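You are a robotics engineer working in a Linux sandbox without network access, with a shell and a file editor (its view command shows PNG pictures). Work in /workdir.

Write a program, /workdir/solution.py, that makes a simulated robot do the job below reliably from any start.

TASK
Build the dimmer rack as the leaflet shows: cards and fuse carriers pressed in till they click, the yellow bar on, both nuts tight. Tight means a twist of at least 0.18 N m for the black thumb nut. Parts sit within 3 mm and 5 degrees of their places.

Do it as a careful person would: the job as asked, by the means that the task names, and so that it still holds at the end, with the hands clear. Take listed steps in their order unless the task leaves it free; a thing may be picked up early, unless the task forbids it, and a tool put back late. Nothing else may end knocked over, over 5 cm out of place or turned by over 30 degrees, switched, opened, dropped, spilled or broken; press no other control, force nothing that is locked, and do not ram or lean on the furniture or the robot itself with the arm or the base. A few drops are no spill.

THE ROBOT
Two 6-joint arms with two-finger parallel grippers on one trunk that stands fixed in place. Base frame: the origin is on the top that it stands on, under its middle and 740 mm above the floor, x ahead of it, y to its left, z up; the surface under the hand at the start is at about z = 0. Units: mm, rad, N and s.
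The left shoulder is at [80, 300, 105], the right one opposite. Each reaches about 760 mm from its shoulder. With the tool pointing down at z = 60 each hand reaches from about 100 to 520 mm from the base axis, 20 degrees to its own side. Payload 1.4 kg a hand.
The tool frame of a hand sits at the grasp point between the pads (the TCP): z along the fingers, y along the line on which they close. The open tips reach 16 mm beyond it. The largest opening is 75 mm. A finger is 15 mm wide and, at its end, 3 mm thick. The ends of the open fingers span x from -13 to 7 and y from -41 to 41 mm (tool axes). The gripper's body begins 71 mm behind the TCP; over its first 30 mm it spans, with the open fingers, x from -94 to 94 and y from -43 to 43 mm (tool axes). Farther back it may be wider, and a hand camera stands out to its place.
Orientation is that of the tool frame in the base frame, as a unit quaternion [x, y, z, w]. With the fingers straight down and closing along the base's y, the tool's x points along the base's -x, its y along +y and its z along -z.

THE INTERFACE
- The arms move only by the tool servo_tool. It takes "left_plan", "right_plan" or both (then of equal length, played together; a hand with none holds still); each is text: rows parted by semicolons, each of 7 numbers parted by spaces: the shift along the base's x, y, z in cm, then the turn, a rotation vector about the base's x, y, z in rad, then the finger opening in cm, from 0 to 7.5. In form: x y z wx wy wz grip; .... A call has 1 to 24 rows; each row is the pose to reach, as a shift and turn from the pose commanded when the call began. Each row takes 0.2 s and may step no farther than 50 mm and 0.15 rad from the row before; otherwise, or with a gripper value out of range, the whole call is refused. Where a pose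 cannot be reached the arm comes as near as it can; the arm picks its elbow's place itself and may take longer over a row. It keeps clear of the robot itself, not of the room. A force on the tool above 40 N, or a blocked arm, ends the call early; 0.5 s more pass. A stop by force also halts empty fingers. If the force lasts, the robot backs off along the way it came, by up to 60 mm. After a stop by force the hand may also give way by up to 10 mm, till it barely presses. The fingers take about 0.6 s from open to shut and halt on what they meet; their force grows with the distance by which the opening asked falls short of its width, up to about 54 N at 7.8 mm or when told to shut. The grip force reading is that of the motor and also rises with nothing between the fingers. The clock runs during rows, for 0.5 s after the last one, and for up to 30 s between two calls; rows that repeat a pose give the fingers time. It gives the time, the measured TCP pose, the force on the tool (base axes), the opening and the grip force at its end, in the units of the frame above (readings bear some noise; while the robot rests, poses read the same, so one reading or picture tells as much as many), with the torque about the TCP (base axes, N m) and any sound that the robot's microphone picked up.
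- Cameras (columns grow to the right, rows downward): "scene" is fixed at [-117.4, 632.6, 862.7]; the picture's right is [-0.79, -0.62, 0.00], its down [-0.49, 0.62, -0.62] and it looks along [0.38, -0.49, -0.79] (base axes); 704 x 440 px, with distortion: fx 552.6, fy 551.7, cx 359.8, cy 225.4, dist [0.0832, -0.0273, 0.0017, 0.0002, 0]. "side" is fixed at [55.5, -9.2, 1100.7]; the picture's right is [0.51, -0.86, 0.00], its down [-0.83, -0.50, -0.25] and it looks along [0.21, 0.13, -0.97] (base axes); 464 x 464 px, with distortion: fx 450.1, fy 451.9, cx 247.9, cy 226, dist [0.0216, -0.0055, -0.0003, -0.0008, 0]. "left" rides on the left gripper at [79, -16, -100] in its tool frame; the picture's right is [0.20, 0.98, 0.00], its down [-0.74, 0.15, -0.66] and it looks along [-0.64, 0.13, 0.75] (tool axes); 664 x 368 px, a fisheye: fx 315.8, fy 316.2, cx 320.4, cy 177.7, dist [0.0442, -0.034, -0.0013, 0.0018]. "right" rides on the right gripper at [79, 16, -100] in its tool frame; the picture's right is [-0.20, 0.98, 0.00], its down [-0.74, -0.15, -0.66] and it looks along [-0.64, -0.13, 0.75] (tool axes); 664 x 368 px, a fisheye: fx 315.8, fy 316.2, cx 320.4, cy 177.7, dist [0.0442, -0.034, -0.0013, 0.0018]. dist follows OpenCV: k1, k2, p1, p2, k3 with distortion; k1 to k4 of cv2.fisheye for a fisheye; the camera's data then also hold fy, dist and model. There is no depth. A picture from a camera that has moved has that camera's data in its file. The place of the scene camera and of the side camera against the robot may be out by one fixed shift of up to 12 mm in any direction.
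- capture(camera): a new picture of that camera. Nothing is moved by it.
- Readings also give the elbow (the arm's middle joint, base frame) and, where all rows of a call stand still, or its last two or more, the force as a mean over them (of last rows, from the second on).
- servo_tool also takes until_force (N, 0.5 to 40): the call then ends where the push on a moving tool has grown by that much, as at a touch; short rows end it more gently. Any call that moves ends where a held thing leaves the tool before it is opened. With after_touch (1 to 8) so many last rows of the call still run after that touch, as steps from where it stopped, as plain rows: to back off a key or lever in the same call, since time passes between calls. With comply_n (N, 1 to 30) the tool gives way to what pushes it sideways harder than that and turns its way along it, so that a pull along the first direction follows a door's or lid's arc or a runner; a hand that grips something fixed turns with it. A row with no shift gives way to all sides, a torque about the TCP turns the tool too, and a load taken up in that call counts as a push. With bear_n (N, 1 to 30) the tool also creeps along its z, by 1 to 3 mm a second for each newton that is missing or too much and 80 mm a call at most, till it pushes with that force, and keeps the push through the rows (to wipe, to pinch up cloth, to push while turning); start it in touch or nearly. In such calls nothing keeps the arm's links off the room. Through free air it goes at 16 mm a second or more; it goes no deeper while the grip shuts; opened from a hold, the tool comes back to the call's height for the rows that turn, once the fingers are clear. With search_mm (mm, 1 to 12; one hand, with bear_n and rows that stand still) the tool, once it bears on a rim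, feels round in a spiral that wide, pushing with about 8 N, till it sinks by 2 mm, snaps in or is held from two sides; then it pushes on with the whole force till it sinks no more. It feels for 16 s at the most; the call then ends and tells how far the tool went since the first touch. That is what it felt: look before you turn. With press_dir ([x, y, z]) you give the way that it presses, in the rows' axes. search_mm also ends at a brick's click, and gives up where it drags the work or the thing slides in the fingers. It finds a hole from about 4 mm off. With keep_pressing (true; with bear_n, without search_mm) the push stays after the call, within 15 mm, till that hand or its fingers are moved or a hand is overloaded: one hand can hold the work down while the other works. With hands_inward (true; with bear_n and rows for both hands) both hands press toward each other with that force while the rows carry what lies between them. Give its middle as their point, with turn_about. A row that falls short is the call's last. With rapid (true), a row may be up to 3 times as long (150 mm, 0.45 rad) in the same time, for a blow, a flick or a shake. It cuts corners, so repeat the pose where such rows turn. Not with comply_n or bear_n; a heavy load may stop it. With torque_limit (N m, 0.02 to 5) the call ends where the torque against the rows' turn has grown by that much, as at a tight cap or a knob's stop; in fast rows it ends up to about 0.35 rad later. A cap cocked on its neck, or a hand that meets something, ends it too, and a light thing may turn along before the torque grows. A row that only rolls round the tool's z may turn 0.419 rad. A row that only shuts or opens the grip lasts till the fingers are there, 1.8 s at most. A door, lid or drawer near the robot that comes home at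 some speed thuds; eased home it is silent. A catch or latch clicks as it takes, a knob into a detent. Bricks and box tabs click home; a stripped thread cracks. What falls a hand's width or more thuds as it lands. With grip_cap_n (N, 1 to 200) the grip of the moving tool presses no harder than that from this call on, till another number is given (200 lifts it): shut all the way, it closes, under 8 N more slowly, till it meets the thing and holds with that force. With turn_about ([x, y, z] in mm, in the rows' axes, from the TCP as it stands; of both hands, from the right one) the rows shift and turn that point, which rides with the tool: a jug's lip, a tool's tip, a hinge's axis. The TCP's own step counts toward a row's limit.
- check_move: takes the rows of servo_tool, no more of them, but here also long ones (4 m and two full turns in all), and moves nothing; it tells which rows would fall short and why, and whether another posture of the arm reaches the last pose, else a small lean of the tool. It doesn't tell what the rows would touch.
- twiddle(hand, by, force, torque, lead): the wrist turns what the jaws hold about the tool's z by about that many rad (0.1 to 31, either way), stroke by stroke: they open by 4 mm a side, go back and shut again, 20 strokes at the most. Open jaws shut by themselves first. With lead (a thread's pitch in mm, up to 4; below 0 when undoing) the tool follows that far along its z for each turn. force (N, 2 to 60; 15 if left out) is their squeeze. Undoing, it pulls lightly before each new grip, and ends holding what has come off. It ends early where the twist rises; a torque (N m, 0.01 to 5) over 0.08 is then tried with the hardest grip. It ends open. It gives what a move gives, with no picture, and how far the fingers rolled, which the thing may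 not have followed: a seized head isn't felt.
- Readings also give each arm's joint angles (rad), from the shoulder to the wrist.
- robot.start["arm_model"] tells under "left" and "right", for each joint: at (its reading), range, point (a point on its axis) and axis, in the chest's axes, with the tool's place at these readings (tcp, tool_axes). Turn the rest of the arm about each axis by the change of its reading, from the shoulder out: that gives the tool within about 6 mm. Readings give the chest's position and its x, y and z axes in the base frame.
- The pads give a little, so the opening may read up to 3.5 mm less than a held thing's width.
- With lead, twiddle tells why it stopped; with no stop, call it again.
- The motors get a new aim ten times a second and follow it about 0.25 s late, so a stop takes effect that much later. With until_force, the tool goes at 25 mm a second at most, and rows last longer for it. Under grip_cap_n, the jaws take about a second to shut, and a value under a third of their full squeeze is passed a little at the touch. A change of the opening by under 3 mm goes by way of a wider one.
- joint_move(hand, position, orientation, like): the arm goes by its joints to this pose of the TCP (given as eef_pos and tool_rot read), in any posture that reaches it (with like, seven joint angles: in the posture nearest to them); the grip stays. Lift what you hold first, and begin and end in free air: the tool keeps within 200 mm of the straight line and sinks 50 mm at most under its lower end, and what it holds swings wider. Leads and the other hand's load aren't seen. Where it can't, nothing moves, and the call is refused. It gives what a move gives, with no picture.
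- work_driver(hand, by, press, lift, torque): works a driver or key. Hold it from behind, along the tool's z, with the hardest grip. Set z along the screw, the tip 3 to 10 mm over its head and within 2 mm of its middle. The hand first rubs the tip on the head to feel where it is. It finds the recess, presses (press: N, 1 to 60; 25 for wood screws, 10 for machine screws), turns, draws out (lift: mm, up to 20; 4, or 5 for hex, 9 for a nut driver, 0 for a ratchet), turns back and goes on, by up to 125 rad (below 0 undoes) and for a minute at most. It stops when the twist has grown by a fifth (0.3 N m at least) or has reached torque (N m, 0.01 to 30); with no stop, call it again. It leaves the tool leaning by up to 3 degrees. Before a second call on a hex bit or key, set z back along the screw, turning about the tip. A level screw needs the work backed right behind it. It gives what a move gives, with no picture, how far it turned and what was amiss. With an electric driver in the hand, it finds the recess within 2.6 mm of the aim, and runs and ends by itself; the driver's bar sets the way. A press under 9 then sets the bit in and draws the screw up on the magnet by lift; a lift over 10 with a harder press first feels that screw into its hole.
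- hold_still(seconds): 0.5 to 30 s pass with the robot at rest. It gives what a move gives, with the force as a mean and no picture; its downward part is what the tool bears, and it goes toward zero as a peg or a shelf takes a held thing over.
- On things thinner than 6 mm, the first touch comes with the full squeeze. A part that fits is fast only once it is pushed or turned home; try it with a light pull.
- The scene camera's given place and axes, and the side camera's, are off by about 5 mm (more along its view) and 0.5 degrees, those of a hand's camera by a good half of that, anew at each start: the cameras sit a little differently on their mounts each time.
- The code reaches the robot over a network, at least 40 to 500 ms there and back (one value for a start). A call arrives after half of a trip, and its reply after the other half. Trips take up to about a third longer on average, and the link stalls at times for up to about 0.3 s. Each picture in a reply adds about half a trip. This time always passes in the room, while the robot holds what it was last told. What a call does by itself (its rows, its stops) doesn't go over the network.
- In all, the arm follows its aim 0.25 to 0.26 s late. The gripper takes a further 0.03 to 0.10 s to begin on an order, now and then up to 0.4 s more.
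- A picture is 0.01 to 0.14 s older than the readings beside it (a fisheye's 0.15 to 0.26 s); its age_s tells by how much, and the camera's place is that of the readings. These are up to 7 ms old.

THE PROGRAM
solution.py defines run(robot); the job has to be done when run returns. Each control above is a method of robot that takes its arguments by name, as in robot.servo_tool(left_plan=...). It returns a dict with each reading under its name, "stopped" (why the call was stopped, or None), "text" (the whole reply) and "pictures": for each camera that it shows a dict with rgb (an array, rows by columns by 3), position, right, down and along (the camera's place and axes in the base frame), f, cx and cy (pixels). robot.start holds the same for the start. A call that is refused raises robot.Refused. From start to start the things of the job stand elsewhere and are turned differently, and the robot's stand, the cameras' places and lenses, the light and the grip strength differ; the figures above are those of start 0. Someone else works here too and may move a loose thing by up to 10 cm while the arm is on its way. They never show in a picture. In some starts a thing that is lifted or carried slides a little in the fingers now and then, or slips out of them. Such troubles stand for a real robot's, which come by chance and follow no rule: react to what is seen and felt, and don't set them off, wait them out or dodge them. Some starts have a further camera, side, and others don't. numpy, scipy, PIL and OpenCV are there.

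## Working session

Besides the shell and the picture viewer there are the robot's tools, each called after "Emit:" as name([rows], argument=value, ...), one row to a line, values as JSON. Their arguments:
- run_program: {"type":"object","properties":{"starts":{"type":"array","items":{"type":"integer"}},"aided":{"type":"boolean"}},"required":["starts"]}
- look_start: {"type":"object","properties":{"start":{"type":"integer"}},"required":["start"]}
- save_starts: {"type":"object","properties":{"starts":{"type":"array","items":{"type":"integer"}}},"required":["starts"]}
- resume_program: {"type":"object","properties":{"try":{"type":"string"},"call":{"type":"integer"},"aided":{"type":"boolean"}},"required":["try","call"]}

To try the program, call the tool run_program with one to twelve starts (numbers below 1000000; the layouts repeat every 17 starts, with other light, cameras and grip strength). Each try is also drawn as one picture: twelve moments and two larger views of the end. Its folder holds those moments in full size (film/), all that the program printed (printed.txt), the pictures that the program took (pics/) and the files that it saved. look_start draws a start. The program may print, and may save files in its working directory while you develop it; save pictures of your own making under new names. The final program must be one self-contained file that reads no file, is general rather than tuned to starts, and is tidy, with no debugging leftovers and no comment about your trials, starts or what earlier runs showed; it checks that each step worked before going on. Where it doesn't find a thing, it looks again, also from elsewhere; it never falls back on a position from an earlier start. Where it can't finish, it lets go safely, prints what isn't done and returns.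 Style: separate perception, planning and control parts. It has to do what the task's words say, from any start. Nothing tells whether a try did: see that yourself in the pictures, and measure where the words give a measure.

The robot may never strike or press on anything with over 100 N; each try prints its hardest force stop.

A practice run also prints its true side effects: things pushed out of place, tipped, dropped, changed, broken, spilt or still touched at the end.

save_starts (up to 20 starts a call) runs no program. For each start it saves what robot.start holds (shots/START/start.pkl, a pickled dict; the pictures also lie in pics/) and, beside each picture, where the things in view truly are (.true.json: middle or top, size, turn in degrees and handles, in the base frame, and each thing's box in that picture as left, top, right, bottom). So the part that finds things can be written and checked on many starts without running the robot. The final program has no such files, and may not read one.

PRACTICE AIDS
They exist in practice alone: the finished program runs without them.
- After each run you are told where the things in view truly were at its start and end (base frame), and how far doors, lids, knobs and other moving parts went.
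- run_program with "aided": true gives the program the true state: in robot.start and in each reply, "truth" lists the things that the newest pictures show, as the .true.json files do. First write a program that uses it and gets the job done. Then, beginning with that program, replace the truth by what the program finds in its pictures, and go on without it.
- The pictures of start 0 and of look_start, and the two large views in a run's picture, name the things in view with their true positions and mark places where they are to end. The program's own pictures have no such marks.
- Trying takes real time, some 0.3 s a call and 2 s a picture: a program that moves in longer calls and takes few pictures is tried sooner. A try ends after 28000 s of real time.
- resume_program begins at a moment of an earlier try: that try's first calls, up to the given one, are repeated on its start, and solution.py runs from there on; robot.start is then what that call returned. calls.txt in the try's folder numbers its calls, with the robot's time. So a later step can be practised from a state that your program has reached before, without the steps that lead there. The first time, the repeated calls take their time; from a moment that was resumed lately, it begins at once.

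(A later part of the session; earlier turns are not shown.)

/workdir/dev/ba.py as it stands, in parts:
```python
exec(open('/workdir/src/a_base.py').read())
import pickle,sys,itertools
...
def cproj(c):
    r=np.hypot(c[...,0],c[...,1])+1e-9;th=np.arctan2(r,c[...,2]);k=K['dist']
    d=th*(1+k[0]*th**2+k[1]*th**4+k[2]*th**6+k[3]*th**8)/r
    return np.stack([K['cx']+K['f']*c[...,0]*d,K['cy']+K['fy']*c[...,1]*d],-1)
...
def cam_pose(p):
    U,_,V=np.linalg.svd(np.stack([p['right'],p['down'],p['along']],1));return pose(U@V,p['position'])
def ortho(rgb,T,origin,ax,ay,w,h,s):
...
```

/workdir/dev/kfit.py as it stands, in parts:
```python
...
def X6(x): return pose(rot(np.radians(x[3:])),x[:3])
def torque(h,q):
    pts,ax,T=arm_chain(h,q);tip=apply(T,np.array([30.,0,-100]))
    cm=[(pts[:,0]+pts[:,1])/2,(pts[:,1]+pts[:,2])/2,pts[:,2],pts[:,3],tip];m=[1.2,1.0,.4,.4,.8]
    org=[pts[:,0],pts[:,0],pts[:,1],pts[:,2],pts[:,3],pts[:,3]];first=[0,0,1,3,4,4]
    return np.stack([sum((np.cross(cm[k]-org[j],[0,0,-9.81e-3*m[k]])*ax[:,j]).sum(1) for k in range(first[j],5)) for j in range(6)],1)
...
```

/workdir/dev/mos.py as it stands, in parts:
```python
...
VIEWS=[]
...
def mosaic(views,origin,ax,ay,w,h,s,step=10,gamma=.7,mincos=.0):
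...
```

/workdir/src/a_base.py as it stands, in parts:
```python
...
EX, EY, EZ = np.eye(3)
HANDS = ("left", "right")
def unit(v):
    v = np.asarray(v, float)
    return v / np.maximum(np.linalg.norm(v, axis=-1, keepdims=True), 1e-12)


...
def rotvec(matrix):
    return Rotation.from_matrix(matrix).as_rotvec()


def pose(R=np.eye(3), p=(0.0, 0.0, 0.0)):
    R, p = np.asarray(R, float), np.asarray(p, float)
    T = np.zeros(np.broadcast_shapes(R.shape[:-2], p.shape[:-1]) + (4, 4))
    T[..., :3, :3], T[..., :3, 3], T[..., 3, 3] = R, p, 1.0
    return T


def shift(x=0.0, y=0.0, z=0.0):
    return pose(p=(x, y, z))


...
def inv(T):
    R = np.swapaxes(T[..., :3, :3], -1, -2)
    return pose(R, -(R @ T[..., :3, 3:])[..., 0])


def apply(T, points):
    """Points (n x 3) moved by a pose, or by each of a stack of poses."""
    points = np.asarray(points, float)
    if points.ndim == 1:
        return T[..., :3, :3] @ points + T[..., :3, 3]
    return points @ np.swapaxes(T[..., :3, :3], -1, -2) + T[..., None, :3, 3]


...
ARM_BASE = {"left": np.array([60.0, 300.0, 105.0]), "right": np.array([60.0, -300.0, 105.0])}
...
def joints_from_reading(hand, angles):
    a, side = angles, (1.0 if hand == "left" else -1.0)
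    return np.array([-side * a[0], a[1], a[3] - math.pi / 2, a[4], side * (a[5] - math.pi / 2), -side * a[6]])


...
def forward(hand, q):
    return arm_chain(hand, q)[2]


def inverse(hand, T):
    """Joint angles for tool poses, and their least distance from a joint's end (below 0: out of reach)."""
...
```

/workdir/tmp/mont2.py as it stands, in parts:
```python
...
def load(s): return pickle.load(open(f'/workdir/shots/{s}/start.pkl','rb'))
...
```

View /workdir/tmp/a.png

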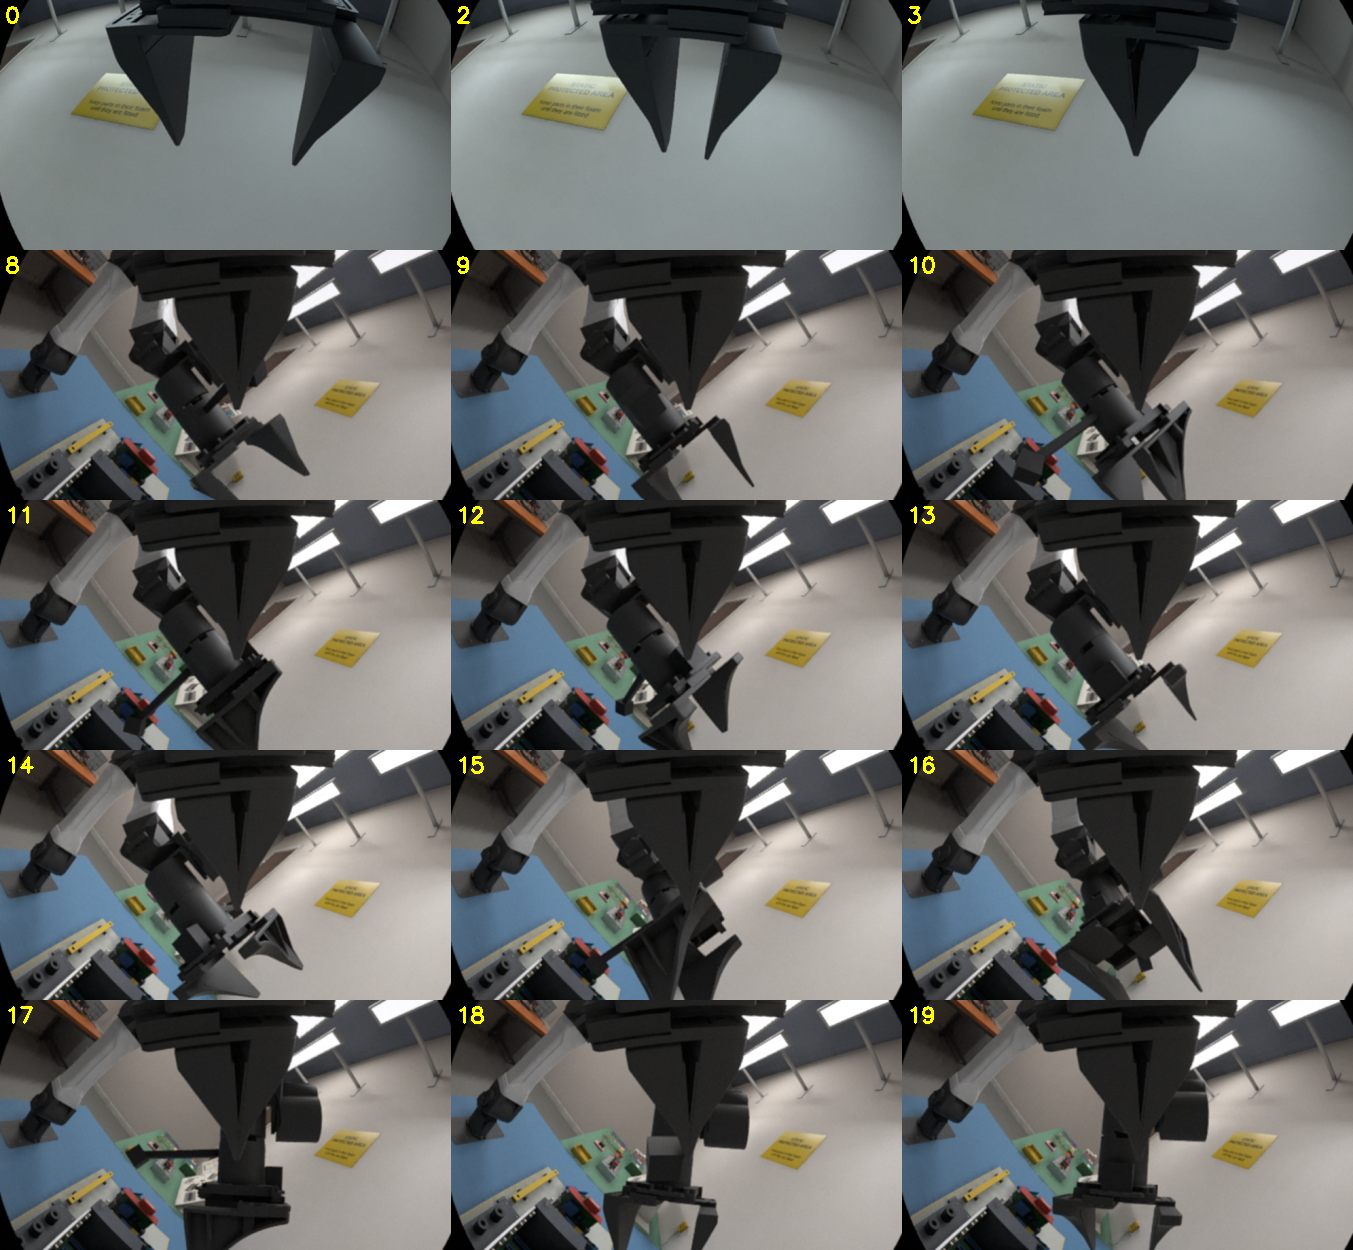

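```bash
cd /workdir; cat > tmp/g2.py <<'E'
import sys;sys.argv=['x']
exec(open('/workdir/dev/kfit.py').read())
exec('def mosaic'+open('/workdir/dev/mos.py').read().split('def mosaic')[1])
P={'left':np.array([[0.12,-0.19,-0.59,-0.09,-0.4,0.26],[1.66,-1.57,-1.39,0.36,0.09,0.03],[0.17,-0.23,-1.64,-0.03,-0.48,0.03],[0,0.04,0.1,0.38,0.63,0.09]]),
'right':np.array([[-0.01,0.09,-0.04,-2.61,-0.13,-3.26],[2,1.67,-1.11,-0.02,0.04,-0.03],[-8.17,1.3,-0.8,-0.03,-0.4,0],[0,0.03,0.03,-0.03,0.33,-0.15]])}
def true_tool(h,r):
    q=joints_from_reading(h,r[h+'_joint angles'])[None];p=P[h]
    return (shift(*ARM_BASE[h])@X6(p[2])@shift(*-ARM_BASE[h])@forward(h,q+np.radians(p[0]+p[3]*torque(h,q))))[0],forward(h,q[0])
L=pickle.load(open('runs/005_start0/log.pkl','rb'))
ims=[]
for i in (10,11,17,9,14,19):
    e=L[i];Tr,Nr=true_tool('right',e['reading']);C=Tr@inv(Nr)@cam_pose(e['pic'])@X6(P['right'][1]);Tl,_=true_tool('left',e['reading'])
    C=inv(Tl)@C;print(i,C[:3,3]);v=dict(T=C,rgb=e['pic']['rgb'],mask=np.ones((368,664),np.uint8))
    if abs(C[1,3])>abs(C[0,3]+40): ims.append(mosaic([v],np.array([-120,np.sign(C[1,3])*38,-200.]),EX,EZ,220,225,2,gamma=.5))
    else: ims.append(mosaic([v],np.array([-25,-110,-200.]),EY,EZ,220,225,2,gamma=.5))
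cv2.imwrite('tmp/a.png',np.vstack([np.hstack(ims[:3]),np.hstack(ims[3:])]))
a=[cv2.resize((255*(L[i]['pic']['rgb'][90:,60:600,::-1]/255)**.5).astype(np.uint8),None,fx=1.25,fy=1.25) for i in (0,1,2,3)]
cv2.imwrite('tmp/b.png',np.vstack([np.hstack(a[:2]),np.hstack(a[2:])]))
E
python3 tmp/g2.py
```

```text
10 [ 130.73 -211.97  -75.37]
11 [ -69.1  -263.47  -74.37]
17 [ -52.86 -263.36  -97.06]
9 [233.22 -41.62 -76.79]
14 [-254.56  141.76  -75.5 ]
19 [-292.51   25.02  -97.5 ]<string>:6: RuntimeWarning: All-NaN slice encountered
```

View /workdir/tmp/a.png

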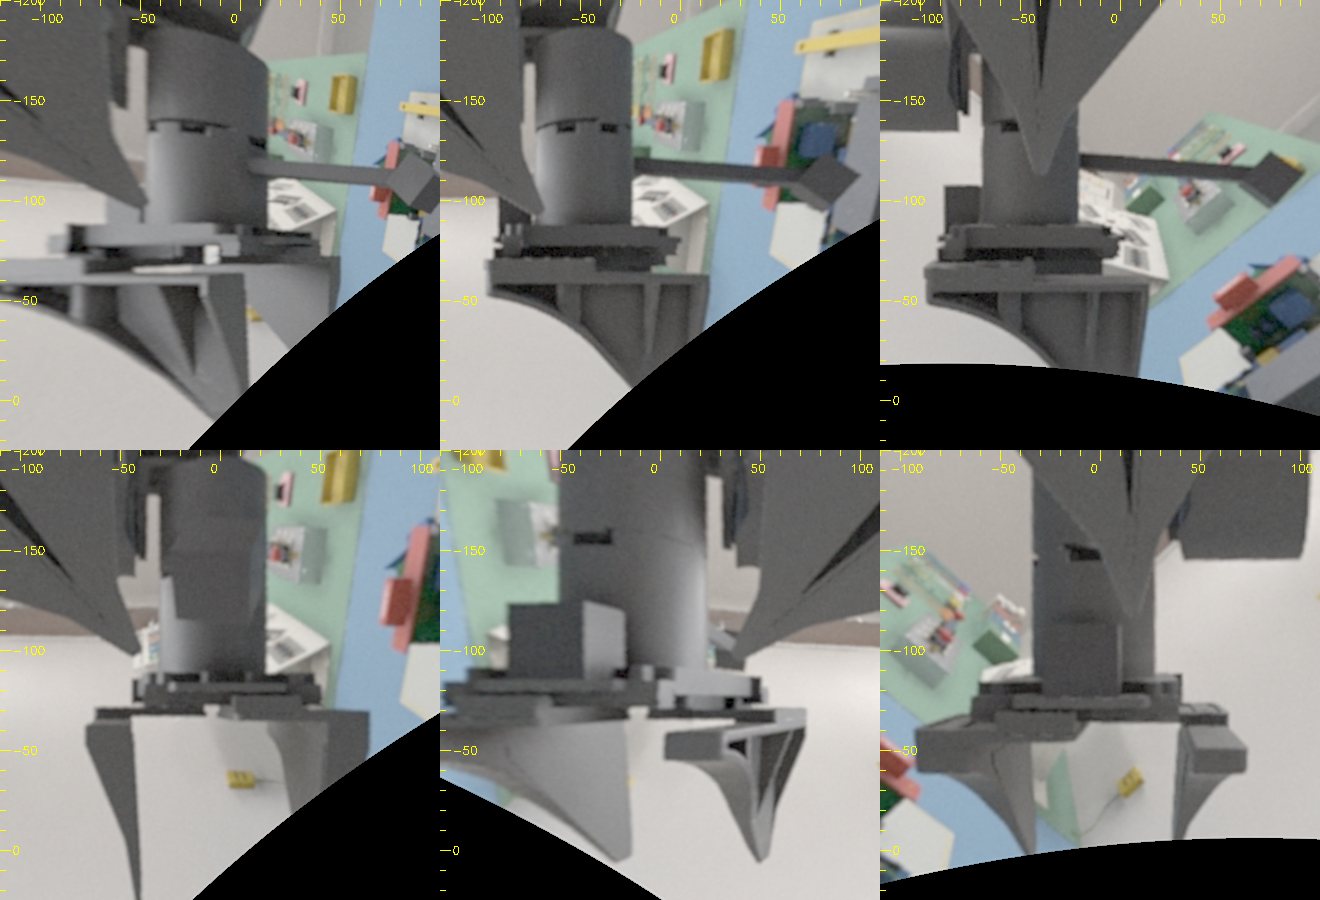

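View /workdir/tmp/b.png

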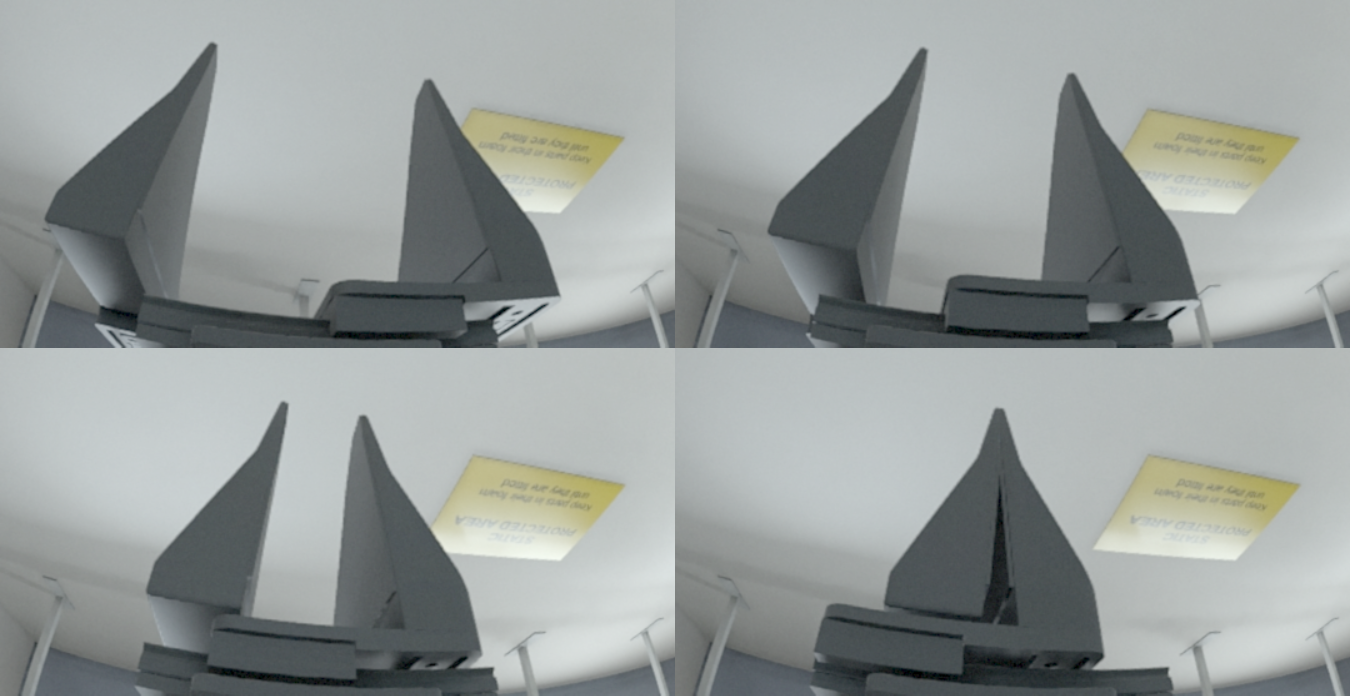

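```bash
cd /workdir; cat > tmp/g3.py <<'E'
import sys;sys.argv=['x']
exec(open('/workdir/dev/kfit.py').read())
L=pickle.load(open('runs/005_start0/log.pkl','rb'))
for h,ids in(('left',range(4)),('right',range(4,8))):
    r=L[ids[0]]['reading'];M=inv(pose(Rotation.from_quat(r[h+'_tool_rot']).as_matrix(),r[h+'_eef_pos']))@cam_pose(L[ids[0]]['pic'])
    print(h,M.round(4).tolist())
    obs={-1:[],1:[]}
    for i in ids:
        g=cv2.resize(L[i]['pic']['rgb'][...,1],None,fx=4,fy=4,interpolation=cv2.INTER_CUBIC);gap=L[i]['reading'][h+'_finger_gap']
        m=(g<(np.median(g[300:400,1200:1400])+35)/2)
        for s in(-1,1):
            u=cproj(apply(inv(M),np.array([3,s*(gap/2+1),10.])))*4
            x0,y0=int(u[0])-45,int(u[1])-120;sub=m[y0:y0+240,x0:x0+90];ys=np.where(sub.any(1))[0][0];xs=np.where(sub[ys+4])[0]
            uv=np.array([(x0+xs.mean()+.5)/4-.5,(y0+ys)/4-.5]);print('  ',gap,s,uv,len(xs)/4,u/4)
            if gap>5: obs[s].append((gap,uv))
    for s in(-1,1):
        f=lambda X:np.concatenate([cproj(apply(inv(M),X+[0,s*g/2,0]))-uv for g,uv in obs[s]])
        r=least_squares(f,np.array([0,0,10.]));print(h,s,r.x,r.fun)
ims=[]
for s in (0,2,3,4,6,8,9,10,13,17,34,51):
    d=pickle.load(open(f'shots/{s}/start.pkl','rb'));im=d['pictures']['right']['rgb'][100:180,380:440,::-1];im=cv2.resize((255*(im/255)**.6).astype(np.uint8),None,fx=1.8,fy=1.8);ims.append(im)
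cv2.imwrite('tmp/a.png',np.hstack(ims))
E
python3 tmp/g3.py
```

```text
left [[0.2044, -0.7388, -0.6422, 78.3213], [0.9789, 0.1556, 0.1326, -14.9464], [0.002, -0.6558, 0.755, -101.0213], [0.0, 0.0, 0.0, 1.0]]
   75.0 -1 [229.38 123.25] 4.75 [229.8  128.29]
   75.0 1 [402.12 152.75] 6.25 [402.85 158.05]
   49.9 -1 [257.62 127.5 ] 4.75 [258.79 132.83]
   49.9 1 [376.75 147.75] 5.5 [376.82 153.17]
   25.1 -1 [286.38 132.25] 4.75 [287.72 137.55]
   25.1 1 [349.88 143.25] 6.25 [349.8  148.26]
   0.0 -1 [318.88 137.5 ] 7.25 [316.83 142.47]
   0.0 1 [318.88 137.5 ] 7.25 [321.42 143.26]
left -1 [ 3.53 -1.97 13.03] [-0.09 -0.1   0.18  0.1  -0.1  -0.01]
left 1 [ 3.5   1.2  13.35] [ 0.07  0.08 -0.19  0.17  0.12 -0.24]
right [[-0.2028, -0.7386, -0.6429, 78.4702], [0.9792, -0.1528, -0.1333, 17.3209], [0.0003, -0.6565, 0.7543, -101.4478], [0.0, 0.0, 0.0, 1.0]]
   75.0 -1 [230.25 147.  ] 5.5 [233.75 158.08]
   75.0 1 [405.62 117.5 ] 5.25 [405.69 128.79]
   49.9 -1 [255.88 142.25] 5.75 [259.46 153.3 ]
   49.9 1 [376.62 122.  ] 5.25 [376.69 133.28]
   25.1 -1 [283.  137.5] 6.0 [286.19 148.48]
   25.1 1 [347.5 126.5] 5.0 [347.83 137.94]
   0.0 -1 [314.62 131.75] 7.25 [314.32 143.57]
   0.0 1 [314.62 131.75] 7.25 [318.88 142.79]
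right -1 [ 7.72 -1.37 12.06] [-0.01  0.33  0.14  0.01 -0.13 -0.32]
right 1 [ 7.17  1.69 12.28] [ 0.03 -0.06 -0.09 -0.07  0.06  0.14]
```

View /workdir/tmp/a.png

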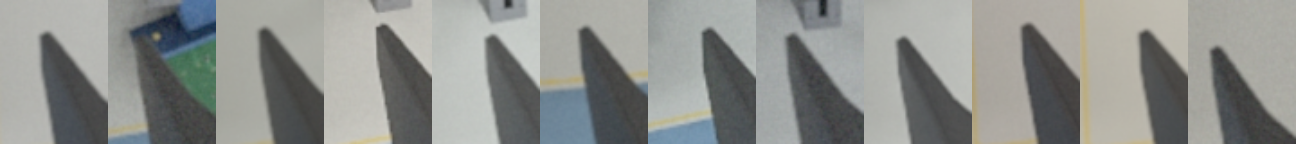

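```bash
cd /workdir
cat > tmp/w.py <<'E'
exec(open('/workdir/src/a_base.py').read())
import pickle,json,glob
def orth(p,origin,ax,ay,w,h,s):
    u,v=np.meshgrid(np.arange(int(w*s))/s,np.arange(int(h*s))/s);X=origin+u[...,None]*ax+v[...,None]*ay
    c=(X-p['position'])@np.stack([p['right'],p['down'],p['along']],1);x=c[...,:2]/np.maximum(c[...,2:],1);r2=np.minimum((x**2).sum(-1,keepdims=True),1.5);k=p['dist']
    m=x*(1+k[0]*r2+k[1]*r2**2)*[p['f'],p['fy']]+[p['cx'],p['cy']]
    return cv2.remap(p['rgb'][...,::-1].copy(),m.astype(np.float32),None,cv2.INTER_CUBIC)
A=[];Bq=[];Ms={h:[] for h in HANDS}
for s in list(range(21))+[34,35,36,51]:
    d=pickle.load(open(f'shots/{s}/start.pkl','rb'))
    for h in HANDS:
        p=d['pictures'][h];Ms[h].append(inv(forward(h,joints_from_reading(h,d[h+'_joint angles']))@np.eye(4))@pose(np.stack([p['right'],p['down'],p['along']],1),p['position']))
    T=[t for k in range(s%17,60,17) for f in glob.glob(f'shots/{k}/pics/*.true.json') for t in json.load(open(f))['things']]
    if s==1 or s in(18,35): b=np.array([375,-185,0.]);lf=None
    else: b=np.array([t for t in T if 'kitting' in t['name']][0]['centre'])*[1,1,0];lf=[t for t in T if t['name']=='leaflet'][0]
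    if s in(0,3,9,12,14,11):
        im=orth(d['pictures']['scene'],b+[600,900,0],-EY,-EX,1800,1100,.37)
        for y in range(-900,901,100): cv2.putText(im,str(y//100),(int((900-y)*.37)-4,12),0,.35,(0,255,255));cv2.line(im,(int((900-y)*.37),14),(int((900-y)*.37),400),(0,160,160))
        for x in range(-500,601,100): cv2.putText(im,str(x//100),(2,int((600-x)*.37)),0,.35,(0,255,255));cv2.line(im,(14,int((600-x)*.37)),(660,int((600-x)*.37)),(0,160,160))
        A.append(im)
    if lf and s<17:
        print(s,np.array(lf['centre'])[:2]-b[:2],lf['yaw']+90,end=' | ')
        a=np.radians(lf['yaw']);ax=np.array([np.cos(a),np.sin(a),0]);dn=-unit(np.cross(EZ,ax)*186+EZ*265)
        Bq.append(np.vstack([orth(d['pictures'][c],lf['centre']+ax*100+dn*50,ax,dn,115,100,.72) for c in('scene','side')]))
print();[print(h,np.mean(Ms[h],0).round(4).tolist(),np.std(Ms[h],0)[:3,3]) for h in HANDS]
Bq=np.hstack(Bq);A=np.vstack([np.hstack(A[i:i+2]) for i in(0,2,4)])
cv2.imwrite('tmp/a.png',np.vstack([A,cv2.resize(Bq,(A.shape[1],Bq.shape[0]))]))
E
python3 tmp/w.py
```

```text
0 [285.  44.] -6.0 | 2 [293.  73.] 4.0 | 3 [281.  85.] -3.0 | 4 [277. -60.] -3.0 | 5 [286. -71.] 4.0 | 6 [279.  18.] -4.0 | 7 [266. -46.] 0.0 | 8 [300.  40.] 0.0 | 9 [283. -30.] 5.0 | 10 [269.  14.] 0.0 | 11 [293.  32.] 3.0 | 12 [292.   6.] 2.0 | 13 [279. -43.] -2.0 | 14 [284. -19.] 4.0 | 15 [ 294. -108.] 3.0 | 16 [277. -44.] 0.0 | 
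left [[0.2024, -0.7385, -0.6432, 78.9107], [0.9793, 0.1528, 0.1328, -16.2032], [0.0002, -0.6567, 0.7541, -100.424], [0.0, 0.0, 0.0, 1.0]] [0.72357782 0.78239224 0.41520326]
right [[-0.2031, -0.7385, -0.6429, 78.9467], [0.9792, -0.1533, -0.1332, 16.4598], [-0.0002, -0.6566, 0.7542, -100.4238], [0.0, 0.0, 0.0, 1.0]] [0.96585678 1.04825248 0.46032707]
```

View /workdir/tmp/a.png

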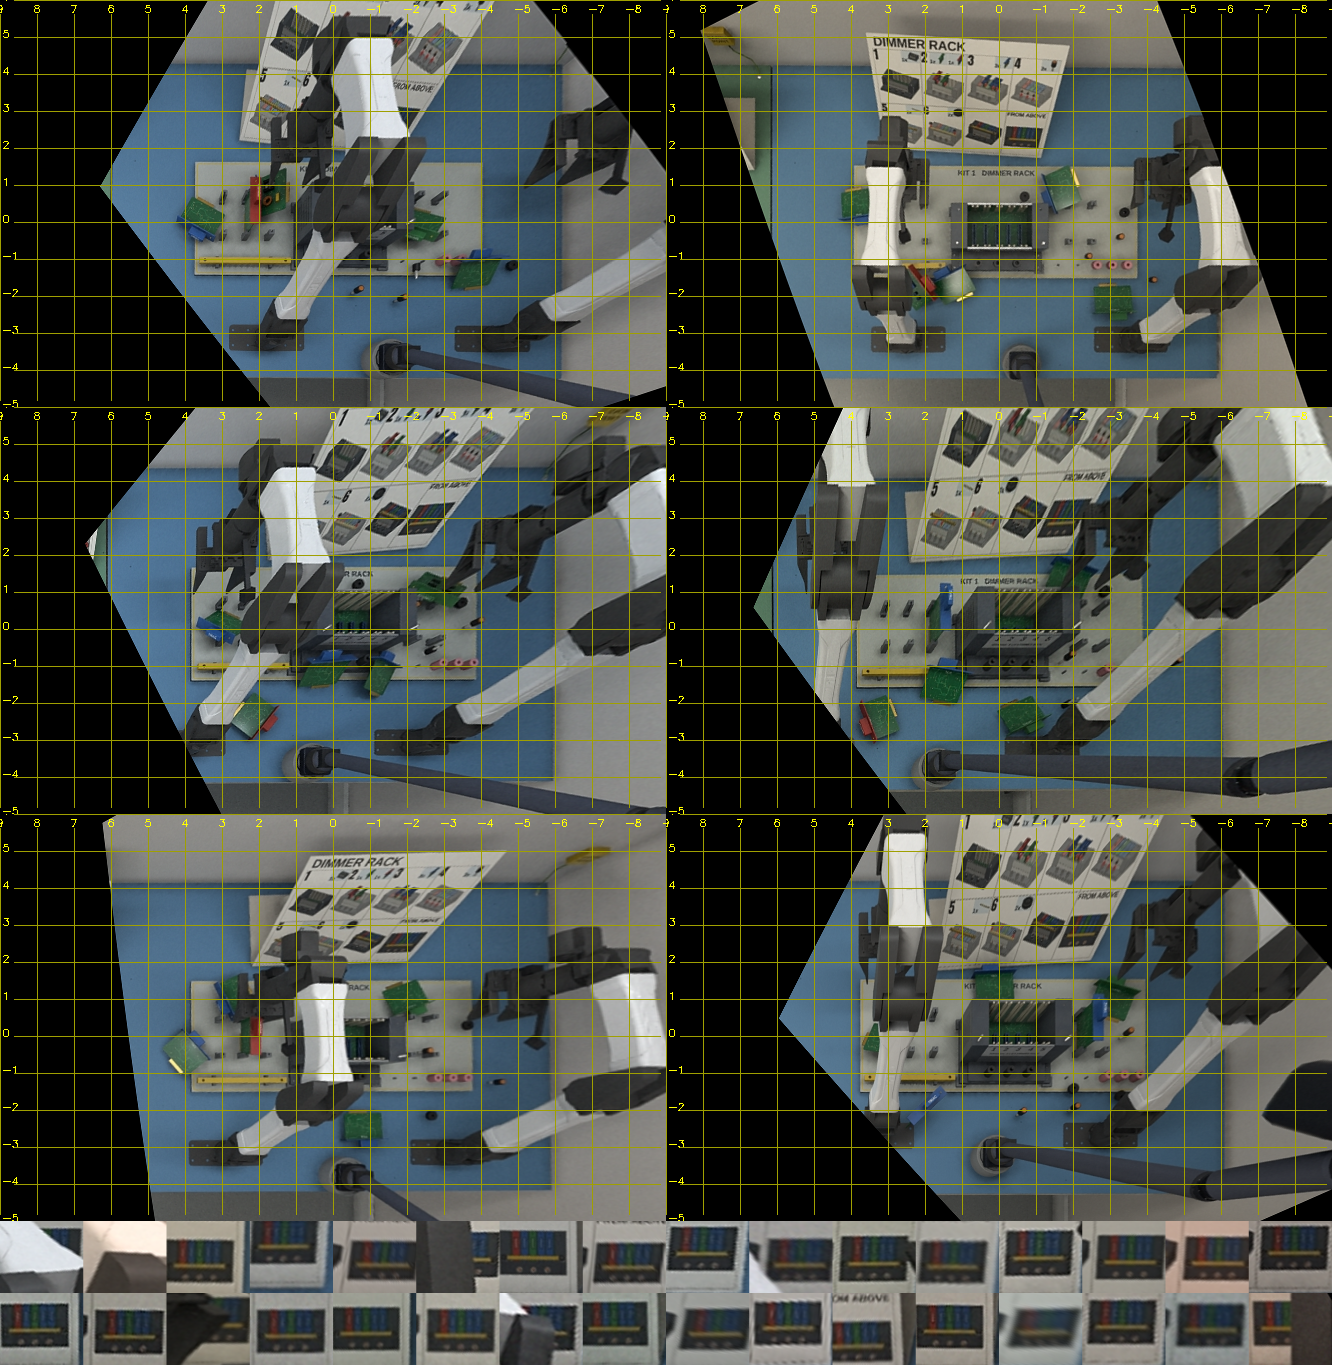

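```bash
cd /workdir
cat > tmp/c.py <<'E'
exec(open('/workdir/dev/mos.py').read())
rng=np.random.default_rng(0)
P=np.c_[rng.uniform(60,140,2000),rng.uniform(-370,370,2000),np.full(2000,8)];Q=np.c_[rng.uniform(-260,-170,2000),rng.uniform(-370,370,2000),np.full(2000,0)]
for v in VIEWS[::3]:
    out=[]
    for X in(P,Q):
        u=cproj(apply(inv(v['T']),X)).round().astype(int);ok=(u[:,0]>0)&(u[:,0]<663)&(u[:,1]>0)&(u[:,1]<367);u=u[ok];u=u[v['mask'][u[:,1],u[:,0]]>0]
        out.append(np.median(v['rgb'][u[:,1],u[:,0]],0) if len(u)>50 else None)
    print(v['name'],*out,v['rgb'].mean().round())
L=pickle.load(open('/workdir/runs/004_start12/log.pkl','rb'))
E=[]
for e in L[2:]:
    h=e['cam'];r=e['reading'];T=pose(Rotation.from_quat(r[h+'_tool_rot']).as_matrix(),r[h+'_eef_pos'])
    M=pose(np.array([[.2027,-.7385,-.643],[.9793,.153,.133],[0,-.6567,.7541]]) if h=='left' else np.array([[-.2027,-.7385,-.643],[.9793,-.153,-.133],[0,-.6567,.7541]]),[79,-16.3 if h=='left' else 16.3,-100.4])
    Tc=cam_pose(e['pic'])@inv(M)
    E.append(np.r_[T[:3,3]-e['cmd'][:3,3],np.degrees(rotvec(T[:3,:3]@e['cmd'][:3,:3].T)),Tc[:3,3]-T[:3,3],np.degrees(inverse(h,T)[0]-inverse(h,e['cmd'])[0])])
E=np.array(E);print(E[::4]);print(E.mean(0),E.std(0))
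E
python3 tmp/c.py
```

```text
('12', 2) [132. 130. 121.] None 102.0
('12', 5) [108. 107.  99.] None 96.0
('12', 8) [52. 70. 53.] [ 80. 105. 127.] 85.0
('12', 11) [149. 147. 137.] [ 75. 103. 126.] 81.0
('12', 14) [60. 64. 62.] [ 85. 112. 134.] 79.0
('12', 17) [61. 58. 52.] None 99.0
('12', 20) [114. 115. 108.] [70. 60. 53.] 95.0
('12', 24) [45. 54. 51.] None 93.0
('12', 29) [82. 88. 75.] None 84.0
('12', 34) [129. 129. 120.] [ 72.  97. 119.] 87.0
('12', 37) [26. 29. 31.] [ 68.  90. 109.] 67.0
('12', 43) [163. 162. 153.] [ 92. 124. 150.] 89.0
('0', 4) [128. 142. 142.] None 103.0
('0', 7) [147. 164. 163.] [ 86. 128. 163.] 93.0
('0', 10) [136. 151. 151.] [ 63.  99. 130.] 84.0
('0', 13) [137. 152. 151.] None 88.0
('0', 16) [131. 146. 144.] [ 64. 100. 131.] 99.0
('0', 19) [139. 155. 155.] [ 67. 105. 136.] 92.0
('0', 22) None [ 61.  96. 125.] 80.0
('0', 25) [149. 166. 165.] [ 68. 107. 139.] 89.0
('0', 28) [61. 63. 64.] None 78.0
('0', 32) None [ 78. 106. 133.] 85.0
('0', 38) [155.  156.5 151. ] [ 83. 111. 137.] 92.0
('0', 41) [80.  81.  80.5] [ 77. 102. 126.] 81.0
('0', 44) [159. 160. 154.] [ 87. 116. 143.] 95.0
[[-1.71  1.31  0.67  0.17 -0.1   0.28 -0.32  1.11  0.05 -0.05 -0.54  0.45  0.07  0.39  0.01]
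 [-2.51  1.33  4.17 -0.17 -0.27 -0.11 -0.25  1.05  0.45  0.01 -1.02  0.96 -0.26 -0.1   0.07]
 [ 0.7   0.88 -1.43  0.27  0.12  0.29 -0.49  0.56 -0.15  0.13  0.17  0.1   0.01  0.13 -0.13]
 [ 0.75 -3.74  0.34 -0.46 -0.28  0.06 -0.37  1.07 -0.52 -0.39  0.04 -0.05 -0.53 -0.25 -0.5 ]
 [-0.19 -1.43 -0.15 -0.33 -0.02 -0.44 -0.32  1.42  0.18 -0.07 -0.1   0.15 -0.26 -0.34  0.36]
 [ 0.15 -1.92  1.54  0.12 -0.07 -0.09 -0.38  1.06  0.23 -0.28 -0.2  -0.07  0.09  0.14 -0.19]
 [ 2.08 -0.25  1.92  0.02 -0.59  0.4  -0.6   0.34  0.06 -0.13 -0.42 -0.06 -0.09 -0.63 -0.32]
 [-0.12  2.2   0.39 -0.03 -0.26  0.07 -0.59  0.82 -0.09  0.5  -0.1  -0.19 -0.23  0.07  0.54]
 [ 1.38 -0.49  1.6  -0.27 -0.59  0.21 -1.6   1.34 -0.64  0.04 -0.2  -0.31 -0.   -0.07 -0.22]
 [ 0.   -0.07  1.58  0.28 -0.56  0.22 -0.97  0.85 -0.54 -0.02 -0.68  0.    0.12  0.08 -0.31]
 [-0.23  2.26  3.61  0.03 -0.48 -0.14 -0.61  1.31 -0.31  0.33 -0.53 -0.21 -0.3  -0.01  0.74]]
[ 0.27  0.24  1.15 -0.01 -0.24  0.06 -0.55  0.85 -0.07  0.04 -0.23  0.03 -0.07 -0.01  0.01] [1.32 1.48 1.45 0.27 0.3  0.24 0.44 0.66 0.29 0.26 0.39 0.45 0.34 0.29 0.32]
```

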